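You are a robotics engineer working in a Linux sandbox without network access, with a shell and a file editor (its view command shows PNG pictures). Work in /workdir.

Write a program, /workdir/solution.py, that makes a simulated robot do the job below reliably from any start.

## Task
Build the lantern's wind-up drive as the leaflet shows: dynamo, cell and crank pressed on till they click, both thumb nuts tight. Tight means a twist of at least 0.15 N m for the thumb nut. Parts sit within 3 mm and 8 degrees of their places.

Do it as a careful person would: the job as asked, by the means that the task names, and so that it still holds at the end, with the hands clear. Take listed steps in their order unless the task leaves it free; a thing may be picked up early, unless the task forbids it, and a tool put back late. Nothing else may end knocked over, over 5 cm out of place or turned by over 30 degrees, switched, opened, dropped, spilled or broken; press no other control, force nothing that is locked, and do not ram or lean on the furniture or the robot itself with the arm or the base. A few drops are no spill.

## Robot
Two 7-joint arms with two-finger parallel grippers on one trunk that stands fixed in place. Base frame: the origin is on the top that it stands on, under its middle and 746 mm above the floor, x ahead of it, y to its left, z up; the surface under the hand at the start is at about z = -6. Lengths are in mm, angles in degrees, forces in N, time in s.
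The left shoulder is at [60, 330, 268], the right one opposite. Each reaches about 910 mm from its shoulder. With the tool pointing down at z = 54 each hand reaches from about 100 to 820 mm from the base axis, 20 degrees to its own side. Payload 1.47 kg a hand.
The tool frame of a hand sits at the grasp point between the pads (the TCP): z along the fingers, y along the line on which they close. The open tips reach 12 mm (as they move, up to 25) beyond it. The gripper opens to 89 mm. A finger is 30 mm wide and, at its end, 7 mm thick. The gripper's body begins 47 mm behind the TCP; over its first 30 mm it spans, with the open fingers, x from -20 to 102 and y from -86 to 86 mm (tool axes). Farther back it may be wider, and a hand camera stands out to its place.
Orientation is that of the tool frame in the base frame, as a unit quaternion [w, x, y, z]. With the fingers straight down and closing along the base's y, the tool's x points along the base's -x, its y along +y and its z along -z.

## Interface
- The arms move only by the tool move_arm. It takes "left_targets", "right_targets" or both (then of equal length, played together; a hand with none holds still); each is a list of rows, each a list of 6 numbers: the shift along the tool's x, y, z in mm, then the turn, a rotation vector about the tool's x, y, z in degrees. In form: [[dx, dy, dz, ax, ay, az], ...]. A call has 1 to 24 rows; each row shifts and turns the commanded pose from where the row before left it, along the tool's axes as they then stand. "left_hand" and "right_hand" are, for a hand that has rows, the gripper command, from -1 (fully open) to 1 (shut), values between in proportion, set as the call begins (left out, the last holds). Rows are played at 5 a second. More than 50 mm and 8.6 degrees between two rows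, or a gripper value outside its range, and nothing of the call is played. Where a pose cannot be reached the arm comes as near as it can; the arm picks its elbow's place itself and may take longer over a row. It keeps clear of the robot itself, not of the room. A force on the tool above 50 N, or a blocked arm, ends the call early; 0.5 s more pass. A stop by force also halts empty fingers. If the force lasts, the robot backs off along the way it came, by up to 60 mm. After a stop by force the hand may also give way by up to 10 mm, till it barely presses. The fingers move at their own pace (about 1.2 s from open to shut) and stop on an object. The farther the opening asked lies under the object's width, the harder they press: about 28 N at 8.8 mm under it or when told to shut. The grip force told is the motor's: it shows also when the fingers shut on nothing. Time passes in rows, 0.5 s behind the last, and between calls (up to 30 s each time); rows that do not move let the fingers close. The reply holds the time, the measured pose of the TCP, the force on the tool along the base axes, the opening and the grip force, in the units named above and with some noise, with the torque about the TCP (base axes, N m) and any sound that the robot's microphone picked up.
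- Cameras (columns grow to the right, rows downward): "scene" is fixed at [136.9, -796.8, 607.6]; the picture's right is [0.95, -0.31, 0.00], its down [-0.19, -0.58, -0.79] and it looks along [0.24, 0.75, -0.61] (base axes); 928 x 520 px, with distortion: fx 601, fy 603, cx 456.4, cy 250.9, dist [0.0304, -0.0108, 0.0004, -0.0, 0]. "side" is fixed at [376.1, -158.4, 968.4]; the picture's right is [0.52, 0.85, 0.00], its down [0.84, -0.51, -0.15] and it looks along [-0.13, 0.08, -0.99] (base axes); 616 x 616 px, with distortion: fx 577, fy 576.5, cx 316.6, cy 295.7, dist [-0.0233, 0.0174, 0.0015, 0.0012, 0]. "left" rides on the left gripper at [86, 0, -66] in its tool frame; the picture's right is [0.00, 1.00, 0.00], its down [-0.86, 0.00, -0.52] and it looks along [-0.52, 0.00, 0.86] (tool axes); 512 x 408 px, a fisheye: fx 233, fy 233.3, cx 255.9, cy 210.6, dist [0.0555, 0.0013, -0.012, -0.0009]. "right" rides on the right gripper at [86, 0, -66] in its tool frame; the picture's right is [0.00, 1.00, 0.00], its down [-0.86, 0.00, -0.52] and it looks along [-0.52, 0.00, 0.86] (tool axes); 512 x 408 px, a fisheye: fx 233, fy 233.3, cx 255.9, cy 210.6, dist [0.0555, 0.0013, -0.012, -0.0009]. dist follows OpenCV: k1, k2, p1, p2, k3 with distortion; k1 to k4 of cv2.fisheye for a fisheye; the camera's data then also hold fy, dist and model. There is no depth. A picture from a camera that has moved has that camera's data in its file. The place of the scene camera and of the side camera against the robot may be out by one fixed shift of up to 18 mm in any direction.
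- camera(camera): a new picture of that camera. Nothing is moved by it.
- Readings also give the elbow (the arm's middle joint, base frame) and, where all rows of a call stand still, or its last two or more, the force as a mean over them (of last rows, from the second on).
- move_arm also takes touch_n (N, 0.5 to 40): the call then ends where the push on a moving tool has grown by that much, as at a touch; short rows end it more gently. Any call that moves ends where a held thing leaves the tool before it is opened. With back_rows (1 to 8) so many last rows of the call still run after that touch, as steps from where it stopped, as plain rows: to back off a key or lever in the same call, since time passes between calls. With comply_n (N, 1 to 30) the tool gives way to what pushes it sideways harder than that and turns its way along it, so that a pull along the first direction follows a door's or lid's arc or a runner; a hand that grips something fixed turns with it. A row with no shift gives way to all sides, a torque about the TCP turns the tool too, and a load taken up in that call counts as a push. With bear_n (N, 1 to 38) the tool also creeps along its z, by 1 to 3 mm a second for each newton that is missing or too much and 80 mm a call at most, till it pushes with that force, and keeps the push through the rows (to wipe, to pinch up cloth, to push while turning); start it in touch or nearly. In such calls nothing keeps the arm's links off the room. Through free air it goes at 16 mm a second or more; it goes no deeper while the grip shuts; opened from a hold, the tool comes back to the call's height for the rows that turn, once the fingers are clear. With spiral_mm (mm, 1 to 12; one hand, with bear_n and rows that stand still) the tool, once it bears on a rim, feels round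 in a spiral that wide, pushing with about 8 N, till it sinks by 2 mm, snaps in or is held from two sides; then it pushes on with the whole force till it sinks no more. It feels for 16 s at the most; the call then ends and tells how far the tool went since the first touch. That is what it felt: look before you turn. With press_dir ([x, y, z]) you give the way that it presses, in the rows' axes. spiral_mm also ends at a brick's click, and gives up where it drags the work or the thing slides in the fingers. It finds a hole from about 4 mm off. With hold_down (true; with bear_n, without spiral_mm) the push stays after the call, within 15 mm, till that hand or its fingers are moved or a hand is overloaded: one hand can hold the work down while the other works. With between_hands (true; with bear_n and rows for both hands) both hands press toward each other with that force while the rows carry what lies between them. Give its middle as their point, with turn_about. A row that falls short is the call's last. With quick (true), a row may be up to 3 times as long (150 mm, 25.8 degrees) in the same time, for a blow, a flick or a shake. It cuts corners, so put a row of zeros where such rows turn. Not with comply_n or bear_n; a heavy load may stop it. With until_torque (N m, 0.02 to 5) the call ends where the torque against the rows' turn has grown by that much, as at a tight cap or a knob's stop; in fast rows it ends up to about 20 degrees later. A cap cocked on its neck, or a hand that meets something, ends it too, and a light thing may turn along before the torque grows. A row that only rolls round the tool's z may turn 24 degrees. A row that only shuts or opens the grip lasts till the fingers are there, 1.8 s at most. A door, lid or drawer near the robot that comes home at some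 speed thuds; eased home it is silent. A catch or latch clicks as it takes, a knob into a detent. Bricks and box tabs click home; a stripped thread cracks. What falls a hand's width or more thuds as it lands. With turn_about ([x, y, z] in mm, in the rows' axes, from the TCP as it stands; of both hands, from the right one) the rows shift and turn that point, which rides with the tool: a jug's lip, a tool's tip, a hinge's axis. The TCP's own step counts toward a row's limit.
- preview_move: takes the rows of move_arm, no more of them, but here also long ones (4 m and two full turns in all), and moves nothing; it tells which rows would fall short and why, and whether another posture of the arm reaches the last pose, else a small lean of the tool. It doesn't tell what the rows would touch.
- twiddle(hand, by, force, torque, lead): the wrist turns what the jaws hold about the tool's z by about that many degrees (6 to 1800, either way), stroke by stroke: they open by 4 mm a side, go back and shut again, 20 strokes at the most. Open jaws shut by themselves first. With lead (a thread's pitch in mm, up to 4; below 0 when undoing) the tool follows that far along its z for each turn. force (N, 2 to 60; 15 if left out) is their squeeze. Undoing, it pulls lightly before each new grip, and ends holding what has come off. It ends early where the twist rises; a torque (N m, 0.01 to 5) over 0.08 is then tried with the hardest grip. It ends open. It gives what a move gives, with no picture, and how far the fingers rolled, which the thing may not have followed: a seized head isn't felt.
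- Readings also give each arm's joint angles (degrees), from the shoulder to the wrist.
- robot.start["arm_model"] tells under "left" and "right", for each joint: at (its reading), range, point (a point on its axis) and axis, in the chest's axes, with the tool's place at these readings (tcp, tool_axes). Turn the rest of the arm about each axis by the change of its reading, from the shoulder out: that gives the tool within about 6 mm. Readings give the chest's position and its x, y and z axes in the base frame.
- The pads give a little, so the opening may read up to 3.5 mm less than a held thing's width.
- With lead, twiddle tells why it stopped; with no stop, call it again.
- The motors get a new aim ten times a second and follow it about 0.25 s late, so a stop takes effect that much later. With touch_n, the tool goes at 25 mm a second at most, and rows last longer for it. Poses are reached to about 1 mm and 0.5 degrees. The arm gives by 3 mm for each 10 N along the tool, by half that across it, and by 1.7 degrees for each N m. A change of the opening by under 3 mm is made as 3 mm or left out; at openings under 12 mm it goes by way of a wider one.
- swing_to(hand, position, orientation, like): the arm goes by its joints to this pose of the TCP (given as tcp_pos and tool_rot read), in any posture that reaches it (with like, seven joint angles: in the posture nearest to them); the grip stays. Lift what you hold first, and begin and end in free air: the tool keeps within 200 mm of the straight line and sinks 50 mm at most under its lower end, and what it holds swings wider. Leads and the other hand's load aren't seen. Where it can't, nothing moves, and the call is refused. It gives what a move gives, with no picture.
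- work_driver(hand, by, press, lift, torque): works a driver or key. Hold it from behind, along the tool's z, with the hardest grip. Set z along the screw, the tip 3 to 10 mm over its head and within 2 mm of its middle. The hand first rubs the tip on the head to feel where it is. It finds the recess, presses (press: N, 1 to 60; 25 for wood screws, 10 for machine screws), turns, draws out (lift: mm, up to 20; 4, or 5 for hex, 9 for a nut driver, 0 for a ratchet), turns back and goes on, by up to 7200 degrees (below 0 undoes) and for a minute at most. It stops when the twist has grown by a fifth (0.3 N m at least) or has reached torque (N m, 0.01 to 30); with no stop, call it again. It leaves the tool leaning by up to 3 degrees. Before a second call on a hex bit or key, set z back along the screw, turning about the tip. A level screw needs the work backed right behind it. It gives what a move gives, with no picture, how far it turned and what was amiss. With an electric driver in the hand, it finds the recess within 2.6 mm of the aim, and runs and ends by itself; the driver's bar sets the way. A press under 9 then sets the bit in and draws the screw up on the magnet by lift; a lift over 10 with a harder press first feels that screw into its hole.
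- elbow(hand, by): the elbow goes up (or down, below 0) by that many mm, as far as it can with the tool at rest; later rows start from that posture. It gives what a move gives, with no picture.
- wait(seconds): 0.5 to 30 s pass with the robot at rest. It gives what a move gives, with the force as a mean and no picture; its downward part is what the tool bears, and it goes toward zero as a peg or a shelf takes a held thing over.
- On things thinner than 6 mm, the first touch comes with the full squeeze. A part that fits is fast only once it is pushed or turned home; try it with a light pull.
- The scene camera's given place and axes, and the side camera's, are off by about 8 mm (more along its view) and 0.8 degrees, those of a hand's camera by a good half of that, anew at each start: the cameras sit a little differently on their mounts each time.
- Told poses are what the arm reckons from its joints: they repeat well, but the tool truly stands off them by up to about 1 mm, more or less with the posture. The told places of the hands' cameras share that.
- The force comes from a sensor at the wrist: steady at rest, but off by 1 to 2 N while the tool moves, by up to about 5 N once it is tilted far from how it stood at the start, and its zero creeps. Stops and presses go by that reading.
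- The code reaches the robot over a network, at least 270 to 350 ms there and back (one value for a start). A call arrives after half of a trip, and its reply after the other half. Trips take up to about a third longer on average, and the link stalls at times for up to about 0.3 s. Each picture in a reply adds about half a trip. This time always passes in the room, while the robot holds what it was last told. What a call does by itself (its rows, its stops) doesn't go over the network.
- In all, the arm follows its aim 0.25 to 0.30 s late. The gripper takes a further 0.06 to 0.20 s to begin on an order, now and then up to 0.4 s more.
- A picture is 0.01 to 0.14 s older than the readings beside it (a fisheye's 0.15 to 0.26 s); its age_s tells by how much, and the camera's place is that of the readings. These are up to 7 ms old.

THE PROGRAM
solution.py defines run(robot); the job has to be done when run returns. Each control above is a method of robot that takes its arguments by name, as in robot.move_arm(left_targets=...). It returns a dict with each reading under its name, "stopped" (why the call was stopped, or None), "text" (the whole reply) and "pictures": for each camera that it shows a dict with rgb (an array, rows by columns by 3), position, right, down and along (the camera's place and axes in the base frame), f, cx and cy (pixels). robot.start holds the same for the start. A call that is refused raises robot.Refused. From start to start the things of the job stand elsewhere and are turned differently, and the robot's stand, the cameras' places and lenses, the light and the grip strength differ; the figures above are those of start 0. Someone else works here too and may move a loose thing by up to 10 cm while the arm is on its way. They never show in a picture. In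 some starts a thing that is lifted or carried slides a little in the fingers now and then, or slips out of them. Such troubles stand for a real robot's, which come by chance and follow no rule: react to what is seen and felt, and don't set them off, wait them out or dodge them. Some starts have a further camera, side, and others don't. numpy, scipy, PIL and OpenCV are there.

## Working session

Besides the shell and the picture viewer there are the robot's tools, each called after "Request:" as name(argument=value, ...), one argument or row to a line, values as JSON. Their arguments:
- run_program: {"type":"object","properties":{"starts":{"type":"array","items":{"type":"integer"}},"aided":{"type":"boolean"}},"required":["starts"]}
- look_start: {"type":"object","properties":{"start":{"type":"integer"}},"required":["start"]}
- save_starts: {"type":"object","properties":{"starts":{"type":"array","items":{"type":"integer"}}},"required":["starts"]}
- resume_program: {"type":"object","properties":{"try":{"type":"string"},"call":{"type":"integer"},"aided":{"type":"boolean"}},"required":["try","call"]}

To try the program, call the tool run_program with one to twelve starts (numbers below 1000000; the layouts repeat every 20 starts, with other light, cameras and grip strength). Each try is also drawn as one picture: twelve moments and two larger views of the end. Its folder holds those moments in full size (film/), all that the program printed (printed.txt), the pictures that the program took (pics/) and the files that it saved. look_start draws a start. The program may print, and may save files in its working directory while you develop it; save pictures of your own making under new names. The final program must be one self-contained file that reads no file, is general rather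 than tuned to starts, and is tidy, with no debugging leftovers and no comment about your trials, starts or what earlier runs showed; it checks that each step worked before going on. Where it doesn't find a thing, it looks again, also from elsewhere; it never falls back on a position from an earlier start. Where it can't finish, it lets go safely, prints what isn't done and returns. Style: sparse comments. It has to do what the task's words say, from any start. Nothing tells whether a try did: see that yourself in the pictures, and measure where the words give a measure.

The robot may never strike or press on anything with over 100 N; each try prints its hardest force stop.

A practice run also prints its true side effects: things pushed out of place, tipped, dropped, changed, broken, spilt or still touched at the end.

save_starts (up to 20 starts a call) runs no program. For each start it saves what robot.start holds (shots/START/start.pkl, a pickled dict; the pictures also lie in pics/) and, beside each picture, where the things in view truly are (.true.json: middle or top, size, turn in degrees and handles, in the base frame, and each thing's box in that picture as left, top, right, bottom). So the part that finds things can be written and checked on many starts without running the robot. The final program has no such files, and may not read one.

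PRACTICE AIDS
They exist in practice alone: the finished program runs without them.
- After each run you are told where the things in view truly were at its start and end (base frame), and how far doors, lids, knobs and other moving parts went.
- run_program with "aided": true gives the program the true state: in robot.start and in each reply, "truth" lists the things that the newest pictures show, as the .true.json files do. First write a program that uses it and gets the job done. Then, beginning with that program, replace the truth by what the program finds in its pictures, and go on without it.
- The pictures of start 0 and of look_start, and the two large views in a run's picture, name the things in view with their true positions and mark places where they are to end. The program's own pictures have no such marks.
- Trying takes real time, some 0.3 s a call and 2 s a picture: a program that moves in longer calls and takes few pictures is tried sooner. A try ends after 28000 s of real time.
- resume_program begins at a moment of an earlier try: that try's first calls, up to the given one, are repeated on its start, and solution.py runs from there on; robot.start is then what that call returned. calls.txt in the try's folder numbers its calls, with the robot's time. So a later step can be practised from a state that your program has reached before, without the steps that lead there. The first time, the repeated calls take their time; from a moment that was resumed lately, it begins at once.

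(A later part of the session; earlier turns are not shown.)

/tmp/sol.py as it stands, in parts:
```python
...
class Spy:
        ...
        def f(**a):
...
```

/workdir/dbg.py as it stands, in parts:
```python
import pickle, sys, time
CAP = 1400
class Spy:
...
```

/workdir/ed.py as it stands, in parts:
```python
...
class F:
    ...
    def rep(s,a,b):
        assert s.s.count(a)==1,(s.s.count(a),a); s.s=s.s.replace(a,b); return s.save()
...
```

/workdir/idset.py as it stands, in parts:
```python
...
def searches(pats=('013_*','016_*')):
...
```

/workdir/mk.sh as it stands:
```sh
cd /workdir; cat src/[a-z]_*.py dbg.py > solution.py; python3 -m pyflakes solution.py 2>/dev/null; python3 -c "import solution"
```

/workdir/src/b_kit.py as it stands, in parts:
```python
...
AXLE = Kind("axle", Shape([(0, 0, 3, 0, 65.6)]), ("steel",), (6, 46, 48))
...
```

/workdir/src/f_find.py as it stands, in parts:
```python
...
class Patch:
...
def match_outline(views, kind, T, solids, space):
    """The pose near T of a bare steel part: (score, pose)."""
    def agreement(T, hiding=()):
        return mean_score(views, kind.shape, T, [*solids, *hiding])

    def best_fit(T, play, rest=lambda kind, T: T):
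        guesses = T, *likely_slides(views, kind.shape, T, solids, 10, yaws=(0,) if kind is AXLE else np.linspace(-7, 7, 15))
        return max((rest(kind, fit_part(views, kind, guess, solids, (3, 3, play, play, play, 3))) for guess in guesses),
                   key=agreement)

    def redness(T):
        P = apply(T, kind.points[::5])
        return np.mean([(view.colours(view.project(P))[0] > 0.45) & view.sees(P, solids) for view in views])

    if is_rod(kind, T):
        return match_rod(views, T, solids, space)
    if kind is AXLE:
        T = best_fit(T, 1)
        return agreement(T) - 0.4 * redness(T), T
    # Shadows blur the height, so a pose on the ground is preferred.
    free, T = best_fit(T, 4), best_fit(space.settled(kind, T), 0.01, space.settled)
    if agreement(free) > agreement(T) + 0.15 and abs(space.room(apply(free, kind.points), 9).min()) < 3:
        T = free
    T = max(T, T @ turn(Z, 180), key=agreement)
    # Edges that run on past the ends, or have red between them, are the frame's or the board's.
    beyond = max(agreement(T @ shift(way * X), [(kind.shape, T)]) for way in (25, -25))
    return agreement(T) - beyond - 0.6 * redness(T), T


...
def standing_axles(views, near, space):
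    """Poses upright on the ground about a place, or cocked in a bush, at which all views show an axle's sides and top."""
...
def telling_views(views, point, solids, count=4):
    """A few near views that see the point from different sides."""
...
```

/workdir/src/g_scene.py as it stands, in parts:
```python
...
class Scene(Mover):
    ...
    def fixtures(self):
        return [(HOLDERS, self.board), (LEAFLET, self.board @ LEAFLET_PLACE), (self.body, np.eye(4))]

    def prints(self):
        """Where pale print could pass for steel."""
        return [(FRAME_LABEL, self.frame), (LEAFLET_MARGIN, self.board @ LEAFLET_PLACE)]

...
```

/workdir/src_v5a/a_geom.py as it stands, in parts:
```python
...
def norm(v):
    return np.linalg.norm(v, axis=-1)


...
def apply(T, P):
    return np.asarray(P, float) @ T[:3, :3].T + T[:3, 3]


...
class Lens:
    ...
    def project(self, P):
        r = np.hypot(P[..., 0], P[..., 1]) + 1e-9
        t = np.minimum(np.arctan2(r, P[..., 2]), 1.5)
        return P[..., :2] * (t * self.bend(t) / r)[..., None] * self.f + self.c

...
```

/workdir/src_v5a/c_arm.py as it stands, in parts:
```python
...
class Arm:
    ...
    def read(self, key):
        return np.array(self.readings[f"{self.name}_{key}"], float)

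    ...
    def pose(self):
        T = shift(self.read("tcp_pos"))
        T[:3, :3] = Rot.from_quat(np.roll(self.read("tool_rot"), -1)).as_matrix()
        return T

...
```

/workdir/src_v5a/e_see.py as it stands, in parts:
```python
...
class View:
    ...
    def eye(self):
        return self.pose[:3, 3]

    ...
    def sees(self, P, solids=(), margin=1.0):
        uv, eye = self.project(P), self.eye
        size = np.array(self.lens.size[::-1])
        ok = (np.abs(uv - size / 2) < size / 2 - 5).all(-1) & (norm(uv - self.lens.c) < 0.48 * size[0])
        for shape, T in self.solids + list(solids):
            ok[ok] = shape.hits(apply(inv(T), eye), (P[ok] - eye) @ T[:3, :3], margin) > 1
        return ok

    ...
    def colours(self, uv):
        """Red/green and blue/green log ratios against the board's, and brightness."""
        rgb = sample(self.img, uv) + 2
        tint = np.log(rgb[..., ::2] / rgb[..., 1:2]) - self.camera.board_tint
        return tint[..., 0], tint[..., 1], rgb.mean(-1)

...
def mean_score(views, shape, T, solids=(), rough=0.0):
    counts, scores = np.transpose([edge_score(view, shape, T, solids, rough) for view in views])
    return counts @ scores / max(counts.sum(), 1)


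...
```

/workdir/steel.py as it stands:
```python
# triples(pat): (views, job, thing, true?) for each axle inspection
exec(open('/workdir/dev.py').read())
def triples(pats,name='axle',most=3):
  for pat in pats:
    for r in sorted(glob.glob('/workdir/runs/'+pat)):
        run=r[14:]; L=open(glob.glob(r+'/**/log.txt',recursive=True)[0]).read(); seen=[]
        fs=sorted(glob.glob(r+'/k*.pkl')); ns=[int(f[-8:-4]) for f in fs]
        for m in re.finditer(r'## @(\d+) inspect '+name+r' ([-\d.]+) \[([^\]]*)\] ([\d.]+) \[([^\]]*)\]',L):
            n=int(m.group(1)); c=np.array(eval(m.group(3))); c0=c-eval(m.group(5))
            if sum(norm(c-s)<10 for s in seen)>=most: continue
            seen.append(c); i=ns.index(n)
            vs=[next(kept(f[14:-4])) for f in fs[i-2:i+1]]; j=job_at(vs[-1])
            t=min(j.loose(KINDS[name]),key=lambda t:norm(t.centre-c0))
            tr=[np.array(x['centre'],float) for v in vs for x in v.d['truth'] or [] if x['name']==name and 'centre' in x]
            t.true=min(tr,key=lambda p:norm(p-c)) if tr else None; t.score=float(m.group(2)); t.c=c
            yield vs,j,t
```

```bash
cd /workdir && cat src/i_job.py; cat idtest.py
```

```text
# ---------------------------------------------------------------- the job

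PITCH = 1.0
TIGHT, AMPLY_TIGHT = 0.165, 0.2
PATIENCE = 18
PROBES = [r * turn(Z, a)[:2, 0] for r, step in ((0, 360), (1.2, 60), (2.4, 30)) for a in range(0, 360, step)]


class Load:
    """A thing in a hand: its pose in tool axes, the opening on it, and the stance it was picked in."""

    def __init__(self, thing, held, width, origin):
        self.thing, self.held, self.width, self.origin = thing, held, width, origin


class Job(Planner):
    def __init__(self, robot):
        super().__init__(robot)
        self.arm, self.done = self.arms["right"], []

    def offset(self, seat, T):
        return inv(self.frame @ seat.pose) @ T

    def take_stance(self, arm, stances, space):
        for stance in stances[:8]:
            with contextlib.suppress(NoWay):
                self.go(arm, stance.hover, space, stance.joints, [stance.tool])
                return stance
        raise NoWay(f"no free way for the {arm.name} arm")

    def confirm(self, arm, thing):
        """A last look at the part from just above it."""
        kind, view, solids = thing.kind, self.snap(arm), self.solids(thing)
        pose = fit_part([view], kind, thing.pose, solids, (0.5, 0.5, 0.01, 0.01, 0.01, 0.3), (3, 2, 1.5))
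        count, score = edge_score(view, kind.shape, pose, solids, kind.rough)
        self.robot.note('pregrasp', kind.name, count, score, pose[:3, 3] - thing.pose[:3, 3])  #dbg
        if count > 25 and score < 0.15 * self.strictness:
            raise Unseen(f"the {kind.name} has moved")
        if count > 25:
            thing.pose = pose

    def reach_under(self, arm, thing):
        """Lower the finger tips to the ground beside a lying axle, which also tells its height."""
        if arm.rise(-3.5, 0.5, touch_n=3):
            arm.rest()
            error = self.space().hand_gap(arm.pose, arm.opening)[1]
            self.robot.note('under', error)  #dbg
            thing.pose = shift(0, 0, error * (abs(error) < 2)) @ thing.pose

    def pick(self, thing, plan):
        arm, kind, grasp, rod = plan.arm, thing.kind, plan.grasp, is_rod(thing.kind, thing.pose)
        self.use(arm)
        self.open_to(arm, plan.pick.opening)
        self.take_stance(arm, [plan.pick], self.space())
        self.arm, thing.pose = arm, grasp.pose
        self.robot.note('plan', thing.kind.name, arm.name, plan.direct, [plan.grasp.cost, plan.pick.cost, plan.places[0].cost], 'lean', angle(plan.pick.tool[:3, 2], -Z), angle(plan.places[0].tool[:3, 2], -Z), 'left', angle((plan.places[0].tool @ inv(grasp.tool))[:3, 2], Z), grasp.point, grasp.width)  #dbg
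        if not rod:
            self.confirm(arm, thing)
        T = thing.pose @ grasp.tool
        arm.steer(shift(0, 0, plan.pick.rise - 8) @ T, touch_n=5) or arm.steer(T, touch_n=5)
        if not arm.is_at(T, 1.8):
            raise Trouble(f"something is in the way at the {kind.name}")
        if rod and grasp.width == kind.width:
            self.reach_under(arm, thing)
        arm.grip(0)
        if abs(arm.opening - grasp.width) > min(3.5, 0.27 * grasp.width):
            arm.grip(plan.pick.opening)
            self.forget(thing)
            raise Trouble(f"the fingers missed the {kind.name}")
        self.last_seen.pop(kind, None)
        held = inv(arm.pose) @ thing.pose
        point = apply(held, grasp.point)
        held = shift(0, -point[1], 0) @ about(point, align((held @ grasp.tool)[:3, 1], Y)) @ held
        arm.load = Load(thing, held, arm.opening, Stance(0, arm.pose, plan.pick.joints, plan.pick.opening, plan.pick.rise))
        self.snap(arm)  #dbg

    def release(self, arm, stance):
        load, arm.load = arm.load, None
        load.thing.pose = arm.pose @ load.held
        arm.grip(stance.opening)
        arm.rise(stance.rise + 15)

    def set_down(self, arm, stances):
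        stance = self.take_stance(arm, stances, self.space(arm.load.thing))
        arm.steer(shift(0, 0, 8) @ stance.tool, touch_n=4) or arm.steer(stance.tool, 1.2, touch_n=4)
        elsewhere = [other for other in stances if norm(other.tool[:3, 3] - stance.tool[:3, 3]) > 70]
        if elsewhere and not arm.is_at(stance.tool, 6):
            return self.set_down(arm, elsewhere)
        self.release(arm, stance)

    def insert(self, arm, seat, goal):
        """Lower the part onto its seat. Where it bears on a rim, lift it and try beside, the way the rim pushed."""
        def left():
            return self.offset(seat, arm.pose @ arm.load.held)[2, 3]

        def slides_on(to):
            if 1 < left() < seat.depth - 2.1 and seat.kind is not NUT:
                arm.rise(-left() - 1, 4.0, touch_n=5)
                where('down')  #dbg
            return left() < to

        def where(tag):  #dbg
            self.robot.note(tag, self.offset(seat, arm.pose @ arm.load.held)[:3, 3], rotvec(arm.pose @ inv(home)))  #dbg

        home, entered = self.frame @ goal @ inv(arm.load.held), seat.depth - (12 if seat.depth > 12 else 2.1)
        free, untried, hints = arm.read("ft_force"), list(PROBES), []
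        while len(hints) < 11:
            aside = untried.pop(np.argmin(norm(untried - np.mean(hints, 0)) + 0.8 * norm(untried)) if hints else 0)
            for up, step in ((left() - 1, 5), (seat.depth + 4.5, 2), (seat.depth + 2, 2), (seat.depth - 3.4, 1)):
                if up < left() - 0.5 and arm.steer(shift(*aside, up) @ home, step, touch_n=3.5):
                    break
            where('probe' if hints else 'entry')  #dbg
            if slides_on(1.5 if seat.depth > 12 else entered):
                return True
            hints.append(aside + 1.5 * unit((arm.push(8) - free)[:2]))
            where('push')  #dbg
            if slides_on(entered):
                return True
            arm.rise(max(seat.depth - left(), 0) + 4, 2.0)
        return False

    def mount(self, arm, seat, plan):
        thing = arm.load.thing
        stance = self.take_stance(arm, plan.places, self.space(thing))
        goal = seat.pose @ turn(Z, heading(self.offset(seat, stance.tool @ inv(plan.grasp.tool))[:, 0]))
        self.sounds.clear()
        for _ in range(2):
            arm.rest()
            view = self.snap(arm)
            arm.load.held = fit_held(view, thing.kind, arm.load.held)
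            thing.pose = view.tool @ arm.load.held
            self.track_frame([view])
            if self.insert(arm, seat, goal):
                break
            arm.follow([stance.hover], 5.0)
        else:
            raise Trouble(f"the {seat.kind.name} does not find its place")
        if thing.kind is NUT:
            self.screw(arm, 300)
        self.release(arm, stance)
        thing.seat = seat
        thing.pose = shift(0, 0, max(self.offset(seat, thing.pose)[2, 3], 0) * (seat.depth < 12)) @ self.frame @ goal
        self.check(arm, thing)

    def check(self, arm, thing):
        """Look at a part on its seat, from other sides too if it shows poorly; returns its height over the seat."""
        kind, views = thing.kind, []
        for enough in (0.24, 0.24, 0.2):
            views.append(self.look(arm, thing.centre, min(kind.radius, 45), views, at=thing) if views else self.snap(arm))
            self.track_frame(views)
            solids = self.solids(thing)
            pose = fit_part(views, kind, thing.pose, solids, (0.1, 0.1, 2, 0.1, 0.1, 3))
            self.robot.note('seated', kind.name, len(views), mean_score(views, kind.shape, pose, solids, kind.rough), self.offset(thing.seat, pose)[:3, 3], heading(self.offset(thing.seat, pose)[:, 0]))  #dbg
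            if mean_score(views, kind.shape, pose, solids, kind.rough) > enough * self.strictness:
                thing.pose = pose
                return self.offset(thing.seat, pose)[2, 3]
        thing.seat = None
        raise Unseen(f"the {kind.name} does not sit in its place")

    def stand_over(self, arm, point, opening, yaws=None):
        """Bring the upright finger tips 8 mm over the point; returns the pose with them at it."""
        self.open_to(arm, opening)
        space, stances = self.space(), []
        for yaw in range(0, 360, 20) if yaws is None else yaws:
            T = shift(point + tip_reach(opening) * Z) @ turn(Z, heading(self.frame[:, 0]) + yaw) @ DOWN
            strain, q = self.posture(arm, [shift(0, 0, 8) @ T], space)
            if q is not None:
                stances.append(Stance(strain + abs(q[6] - arm.joints[6]) / 200 + (abs(q[6]) > 120), T, q, opening, 8))
        return self.take_stance(arm, cheapest_first(stances), space).tool

    def clicked(self):
        return [sound for sound in self.sounds if sound in ("snap", "click", "pop")][-1:] in (["snap"], ["click"])

    def press_home(self, arm, thing):
        home = self.frame @ thing.seat.pose
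        left = max(thing.pose[2, 3] - home[2, 3], 0)
        T = shift(0, 0, -left) @ self.stand_over(arm, apply(home, (thing.kind.crown + left) * Z), 0)
        arm.steer(shift(0, 0, -2) @ T, 1.5, touch_n=3)
        for force in (16, 27, 38, 38):
            arm.push(force)
            self.robot.note('press', force, arm.pose[2, 3] - T[2, 3], self.sounds)  #dbg
            left = arm.pose[2, 3] - T[2, 3]
            if self.clicked() and left < 2:
                break
        thing.pose = placed(thing.pose, home[:3, 3] + max(left, 0) * Z)
        arm.rise(35)
        self.open_to(arm, 45)
        self.check(arm, thing)
        if abs(left) > 2.8 or not self.clicked():
            raise Trouble(f"the {thing.kind.name} has not clicked home")

    def square_crank(self, arm, thing):
        """Bring the knob into line with the frame between the closing fingers."""
        x, _, radius, _, top = CRANK.shape.cyls[1]
        T = self.stand_over(arm, apply(self.frame @ thing.seat.pose, [x, 0, top - 8]), 50, (0, 180))
        if arm.steer(T, 2.0, touch_n=4):
            raise Trouble("something is in the way at the crank's knob")
        arm.grip(2 * radius + 1)
        arm.grip(45)
        arm.rise(35)
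        thing.pose = self.frame @ thing.seat.pose
        self.check(arm, thing)

    def screw(self, arm, degrees):
        reply = arm.call("twiddle", hand=arm.name, by=degrees, force=15 if degrees > 0 else 40,
                         torque=0.06 if degrees > 0 else 0.4, lead=PITCH * float(np.sign(degrees)))
        arm.aim = arm.pose
        if arm.opening < NUT.width + 4:
            arm.grip(NUT.width + 10)
        return reply["stopped"]

    def wring(self, arm):
        """Roll the hard-gripped nut a little at a time; returns the twist that it withstood."""
        arm.rest()
        free, twists = arm.read("wrist_torque")[2], [0.0]
        arm.grip(0)
        while len(twists) < 8 and sorted(twists)[-2:][0] < AMPLY_TIGHT:
            arm.play([[0, 0, 0, 0, 0, 1.2]] * 3 + [STILL] * 3)
            twists.append(arm.read("wrist_torque")[2] - free)
        self.robot.note('twists', free, twists)  #dbg
        arm.grip(NUT.width + 10)
        arm.aim = arm.pose
        return sorted(twists)[-2]

    def tighten(self, arm, thing):
        seat, opening, tips = thing.seat, NUT.width + 10, NUT.tips + 1

        def straddle():
            left = np.clip(self.offset(seat, thing.pose)[2, 3], 0, seat.depth)
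            arm.steer(self.stand_over(arm, apply(self.frame @ seat.pose, (left + tips) * Z), opening), 2.0, touch_n=4)

        def look():
            left = self.offset(seat, arm.pose)[2, 3] - tips - tip_reach(opening)
            thing.pose = self.frame @ seat.pose @ shift(0, 0, max(left, 0))
            arm.rise(35)
            return self.check(arm, thing)

        for _ in range(4):
            straddle()
            stopped, gap = self.screw(arm, 1150), look()
            if stopped:
                break
        twist = 0.0
        for _ in range(2):
            if twist < AMPLY_TIGHT:
                straddle()
                twist, gap = max(twist, self.wring(arm)), min(gap, look())
        if twist < TIGHT:
            raise Trouble("a thumb nut is not tight")
        if gap > 3.5:
            straddle()
            self.screw(arm, -400)
            raise Trouble("a thumb nut has jammed on its stud")

    def approach(self, thing, seat):
        """Inspect the part with the arm that is likely to take it."""
        arms = self.arms_for(thing.centre)
        self.arm = next((plan.arm for plan in self.plans(thing, seat, arms)), arms[0])
        try:
            self.inspect(self.arm, thing)
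        except NoWay:
            self.arm = self.other(self.arm)
            self.inspect(self.arm, thing)

    def carry(self, thing, seat):
        """Bring the part onto the seat, or to a free spot; returns whether it could be taken."""
        for plan in self.plans(thing, seat, [self.arm, self.other(self.arm)])[:8]:
            self.tried.append(plan.pick.tool)
            try:
                self.pick(thing, plan)
            except NoWay:
                self.robot.note('noway', plan.arm.name, plan.cost)  #dbg
                continue
            if plan.direct:
                self.mount(plan.arm, seat, plan)
            else:
                self.set_down(plan.arm, plan.places)
            return True
        return False

    def make_room(self, thing):
        """Move away a loose part that lies close beside this one."""
        def gap(other):
            return other.kind.shape.distance(apply(inv(other.pose) @ thing.pose, thing.kind.points)).min()

        for other in sorted(self.things, key=gap):
            if other is not thing and not other.seat and gap(other) < 20:
                self.approach(other, None)
                if self.carry(other, None):
                    return True
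        return False

    def advance(self, seat):
        """Bring a loose part onto the seat, or into a better position for that."""
        def aside(thing):
            return norm(self.offset(seat, thing.pose)[:2, 3])

        if seat.kind in self.missing():
            self.search(seat.kind)
        for thing in sorted(self.loose(seat.kind), key=lambda thing: (aside(thing) > 25, thing.tilt < 15)):
            self.approach(thing, seat)
            height = abs(self.offset(seat, thing.pose)[2, 3])
            slack = (5, seat.depth + 3, 15) if seat.kind is NUT else (3, 3 if seat.depth > 12 else seat.depth - 1.5, 6)
            if seat.kind is not AXLE and all(np.less([aside(thing), height, thing.tilt], slack)):
                thing.seat = seat
            if thing.seat or self.carry(thing, seat) or self.make_room(thing):
                return
            if seat.kind.colour == "steel":
                self.forget(thing)
        raise Trouble(f"no way to take hold of the {seat.kind.name}")

    def empty_hand(self, arm):
        """Put back what the hand still holds, and lift it into free air."""
        load = arm.load
        if load:
            with contextlib.suppress(Trouble):
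                arm.rest()
                self.back_off(arm, self.space(load.thing))
                self.set_down(arm, [load.origin])
        if arm.load:
            arm.load, load.thing.pose = None, arm.pose @ load.held
            self.lose(load.thing)
            if arm.opening > 0.6 * load.width:
                arm.rise(-arm.pose[2, 3], 4.0, touch_n=4)
                arm.grip(load.width + 10)
        self.back_off(arm, self.space())

    def fit(self, seat):
        moves = 0
        while not (thing := next((thing for thing in self.things if thing.seat is seat), None)):
            if (moves := moves + 1) > 6:
                raise Stuck(f"the {seat.kind.name} does not come upright")
            self.advance(seat)
        if seat.clicks:
            self.press_home(self.arm, thing)
        if seat.kind is CRANK:
            self.square_crank(self.arm, thing)
        if seat.kind is NUT:
            self.tighten(self.arm, thing)
        thing.pose = self.frame @ seat.pose

    def persist(self, step, *args):
        """Carry out a step; after a mishap, clear the hands, look again and go on from there."""
        self.tried, self.strictness, patience = [], 1.0, PATIENCE
        while True:
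            try:
                return step(*args)
            except Trouble as trouble:
                self.robot.note('TROUBLE', trouble)  #dbg
                patience -= trouble.weight
                if patience <= 0:
                    raise
                print(f"Trying again: {trouble}")
                self.strictness *= 0.85 if isinstance(trouble, Unseen) else 1
                self.recover(isinstance(trouble, NoWay))

    def recover(self, change_hands):
        for arm in self.arms.values() if self.frame is not None else ():
            with contextlib.suppress(Trouble):
                self.empty_hand(arm)
        if len(self.levels) == len(self.arms):
            self.arm = self.other(self.arm) if change_hands else self.arm
            with contextlib.suppress(Trouble):
                self.refind_frame(self.arm)

    def build(self):
        self.persist(self.survey)
        for seat in SEATS:
            self.persist(self.fit, seat)
            self.done.append(seat)

    def stand_clear(self):
        for arm in (self.arm, self.other(self.arm)) if self.frame is not None else ():
            with contextlib.suppress(Trouble):
                self.empty_hand(arm)
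                self.park(arm, self.space())


def run(robot):
    robot = Spy(robot)  #dbg
    job = Job(robot)
    try:
        job.build()
        print("Done: the drive is built, its three press fits have clicked and both nuts are tight.")
    except Trouble as trouble:
        left = ", ".join(seat.kind.name for seat in SEATS if seat not in job.done)
        print(f"Stopped because {trouble}. Not fitted: {left}.")
    finally:
        job.stand_clear()
        robot.close()  #dbg
exec(open('idset.py').read())
for i,(vs,j,tr) in enumerate(searches(sys.argv[2:] or ('013_*','016_*'))):
        if i%2!=int(sys.argv[1]): continue
        o=[]; j.last_seen[AXLE]=np.mean([v.eye-v.pose[:3,2]*v.eye[2]/v.pose[2,2]*.5 for v in vs],0) if not tr else tr[0]*[1,1,0]+[15,10,80]
        for sc,T in j.candidates(vs,AXLE):
            e=min([norm(p-apply(T,AXLE.middle)) for p in tr]+[99])
            o.append(('%s%.2f%s '%('S' if abs(T[2,2])>.84 else '',sc,'*' if e<4 else '(%d)'%e if e<25 else '')).replace('0.','') if sc>0.17 or e<4 else '')
        print(vs[-1].f[1:3]+':'+vs[-1].f[9:].replace('k0',''),len(tr),''.join(o),end='| ',flush=True)
```

```bash
cd /workdir && cat idset.py && cat > /tmp/s.py <<'E'
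from ed import F
F('f_find.py').rep('''    def redness(T):
        P = apply(T, kind.points[::5])
''','''    def redness(T):
        P = apply(T, kind.points[::5] * (Z if kind is AXLE else 1))
''')
E
python3 - < /tmp/s.py && (timeout 560 python3 idtest.py 0 '013_*' > /tmp/o0 2>&1 & timeout 560 python3 idtest.py 1 '013_*' > /tmp/o1 2>&1; wait; cat /tmp/o0 /tmp/o1 | tr '|' '\n' | grep S)
```

```text
exec(open('steel.py').read())
def searches(pats=('013_*','016_*')):
  for r in sorted(sum((glob.glob('/workdir/runs/'+p) for p in pats),[])):
    L=open(glob.glob(r+'/**/log.txt',recursive=True)[0]).read()
    for m in list(re.finditer(r'@(\d+) identify axle',L))[:2 if '013' in r else 14]:
        vs=last3(r[14:],int(m.group(1))); j=job_at(vs[-1])
        tr={tuple(x['centre']) for v in vs for x in v.d['truth'] or [] if x['name']=='axle' and 'centre' in x}
        tr=[np.array(p,float) for p in tr]
        j.things=[t for t in j.things if t.kind is not AXLE or t.seat or abs(apply(inv(j.board),t.centre)[1]+140)<3 or any(norm(t.centre-p)<4 for p in tr)]
        tr=[p for p in tr if all(norm(t.centre-p)>8 for t in j.things if t.kind is AXLE)]
        yield vs,j,tr
13:100/115 1 19 17 S54* S31 17 
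 13:102/124 1 68* 20 18 S34 20 67* 
 13:104/121 1 28 S25* 
 13:105/117 1 S28* 
 13:106/122 1 S61* 
 13:107/118 1 19 S64* 
 13:110/121 1 S40(6) 
 13:111/122 1 71* 71* S22 S21 
 13:100/125 1 28(21) S51* S48* 
 13:101/162 1 70* 70* S21 
 13:103/160 1 S52* 
 13:104/163 2 56* S17* 31 26(22) 
 13:105/162 2 17 S56* 
 13:106/136 1 S65* S47 
 13:107/127 1 30 20 S70* 31 22 
 13:109/160 1 S38* 
 13:110/130 1 S54* 
 13:111/161 1 70* 53(8) S22 
```

```bash
cd /workdir && cat > /tmp/s.py <<'E'
exec(open('idset.py').read())
for i,(vs,j,tr) in enumerate(searches(('013_*104*','013_*105*','013_*106*','013_*100*','013_*102*','016_*108*'))):
    last=(np.mean([v.eye-v.pose[:3,2]*v.eye[2]/v.pose[2,2]*.5 for v in vs],0) if not tr else tr[0]*[1,1,0]+[15,10,80])*[1,1,0]
    space,solids=j.space(),j.solids()+j.prints()
    near=telling_views(vs,last,())
    if len(near)<2: continue
    o=[]
    for place,T in standing_axles(near,last,space):
        nv=telling_views(vs,place,j.fixtures())
        if len(nv)<2: continue
        sc,T=match_outline(nv,AXLE,T,solids,space)
        P=apply(T,AXLE.points[::5]*Z)
        red=np.concatenate([v.colours(v.project(P))[0][v.sees(P,solids)] for v in nv])
        e=min([norm(p-apply(T,AXLE.middle)) for p in tr]+[99])
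        o.append('%s%.2f/%.2f r%s'%('*' if e<7 else '',mean_score(nv,AXLE.shape,T,solids),sc,np.percentile(red,[25,50,75]).round(2) if len(red) else None))
    print(vs[-1].f[1:3]+':'+vs[-1].f[9:],*o,flush=True)
E
timeout 570 python3 - < /tmp/s.py
```

```text
13:100/k0115 *0.54/0.54 r[0.02 0.03 0.05] 0.31/0.31 r[0.02 0.08 0.15]
13:100/k0125 *0.51/0.51 r[0.02 0.03 0.05] *0.48/0.48 r[0.02 0.04 0.05]
13:102/k0124 0.45/0.45 rNone 0.36/0.36 r[0.05 0.09 0.13]
13:102/k0165 0.39/0.09 r[0.55 0.65 0.78] 0.27/0.08 r[0.39 0.57 0.71]
13:104/k0121 *0.50/0.25 r[0.31 0.69 0.78] 0.33/0.07 r[0.52 0.67 0.8 ]
13:104/k0163 *0.40/0.17 r[0.27 0.62 0.66] 0.31/0.13 r[0.22 0.54 0.66]
13:105/k0117 *0.44/0.28 r[0.24 0.42 0.69] 0.23/-0.13 r[0.63 0.64 0.65]
13:105/k0162 *0.56/0.56 r[-0.02 -0.01  0.01] 0.28/-0.04 r[0.61 0.64 0.69]
13:106/k0122 *0.61/0.61 r[-0.02 -0.01  0.04] 0.63/0.63 rNone
13:106/k0136 *0.65/0.65 r[-0.02 -0.01  0.05] 0.53/0.47 r[0.51 0.61 0.65]
16:108/k0127 0.28/-0.04 r[0.6  0.61 0.72] 0.25/-0.02 r[0.49 0.62 0.74]
16:108/k0166 0.29/-0.01 r[0.63 0.68 0.7 ] 0.27/-0.03 r[0.62 0.67 0.7 ]
16:108/k0204 0.14/0.14 r[-0.28 -0.05 -0.01] 0.17/0.17 r[-0.01  0.01  0.05]
16:108/k0241 0.20/0.20 r[-0.19 -0.01  0.04] 0.10/0.10 r[-0.01 -0.    0.  ]
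16:108/k0346 0.28/-0.09 r[0.57 0.62 0.71] 0.17/0.17 r[-0.4  -0.23 -0.02]
16:108/k0371 0.25/-0.08 r[0.52 0.69 0.75] 0.32/0.07 r[0.63 0.69 0.77]
16:108/k0396 0.13/-0.19 r[0.63 0.72 0.74] 0.22/-0.15 r[0.72 0.76 0.79]
16:108/k0420 0.20/-0.17 r[0.75 0.78 0.81] 0.19/0.19 r[-0.11 -0.01  0.  ]
16:108/k0494 0.26/-0.11 r[0.73 0.77 0.86] 0.16/0.16 r[-0.08 -0.    0.04]
16:108/k0595 0.22/-0.14 r[0.7  0.75 0.85] 0.22/-0.15 r[0.7  0.73 0.79]
```

```bash
cd /workdir && cat > /tmp/s.py <<'E'
from ed import F
f=F('f_find.py')
f.rep('''    def redness(T):
        P = apply(T, kind.points[::5] * (Z if kind is AXLE else 1))
        return''','''    def redness(P):
        return''')
f.rep('''agreement(T) - 0.4 * redness(T), T''','''agreement(T) - 0.4 * redness(apply(T, [kind.height * Z])), T''')
f.rep('''0.6 * redness(T), T''','''0.6 * redness(apply(T, kind.points[::5])), T''')
E
python3 - < /tmp/s.py && (timeout 560 python3 idtest.py 0 '013_*' '016_*108*' > /tmp/o0 2>&1 & timeout 560 python3 idtest.py 1 '013_*' '016_*108*'> /tmp/o1 2>&1; wait; cat /tmp/o0 /tmp/o1 | tr '|' '\n' | grep S)
```

```text
13:100/115 1 19 17 S54* S31 17 
 13:102/124 1 68* 20 18 S34 20 67* 
 13:104/121 1 28 S50* 
 13:105/117 1 S44* 
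 13:106/122 1 S61* 
 13:107/118 1 19 S64* 
 13:110/121 1 S40(6) 
 13:111/122 1 71* 71* S22 S21 
 16:108/204 2 50* 40* S17 42(5) 
 13:100/125 1 28(21) S51* S48* 
 13:101/162 1 70* 70* S21 
 13:103/160 1 S52* 
 13:104/163 2 56* S40* S18 31 26(22) 
 13:105/162 2 17 S56* 
 13:106/136 1 S65* S40 
 13:107/127 1 30 20 S70* 31 22 
 13:109/160 1 S38* 
 13:110/130 1 S54* 
 13:111/161 1 70* 53(8) S22 
 16:108/241 3 59* 59* S20 49* 43* 24(18) 46* 49* 
 16:108/420 2 49* 45(6) 45* S19 45* 44* 
```

```bash
cd /workdir && sed -i 's/^CAP = 1400/CAP = 2200/' dbg.py && sh mk.sh && cp -r src src_v5b && (timeout 550 python3 dry.py 0 1 0.0 2>&1 | tail -5 & timeout 550 python3 dry.py 0 2 0.02 2>&1 | tail -5; wait)
```

```text
done
12 52
done
12 55
```

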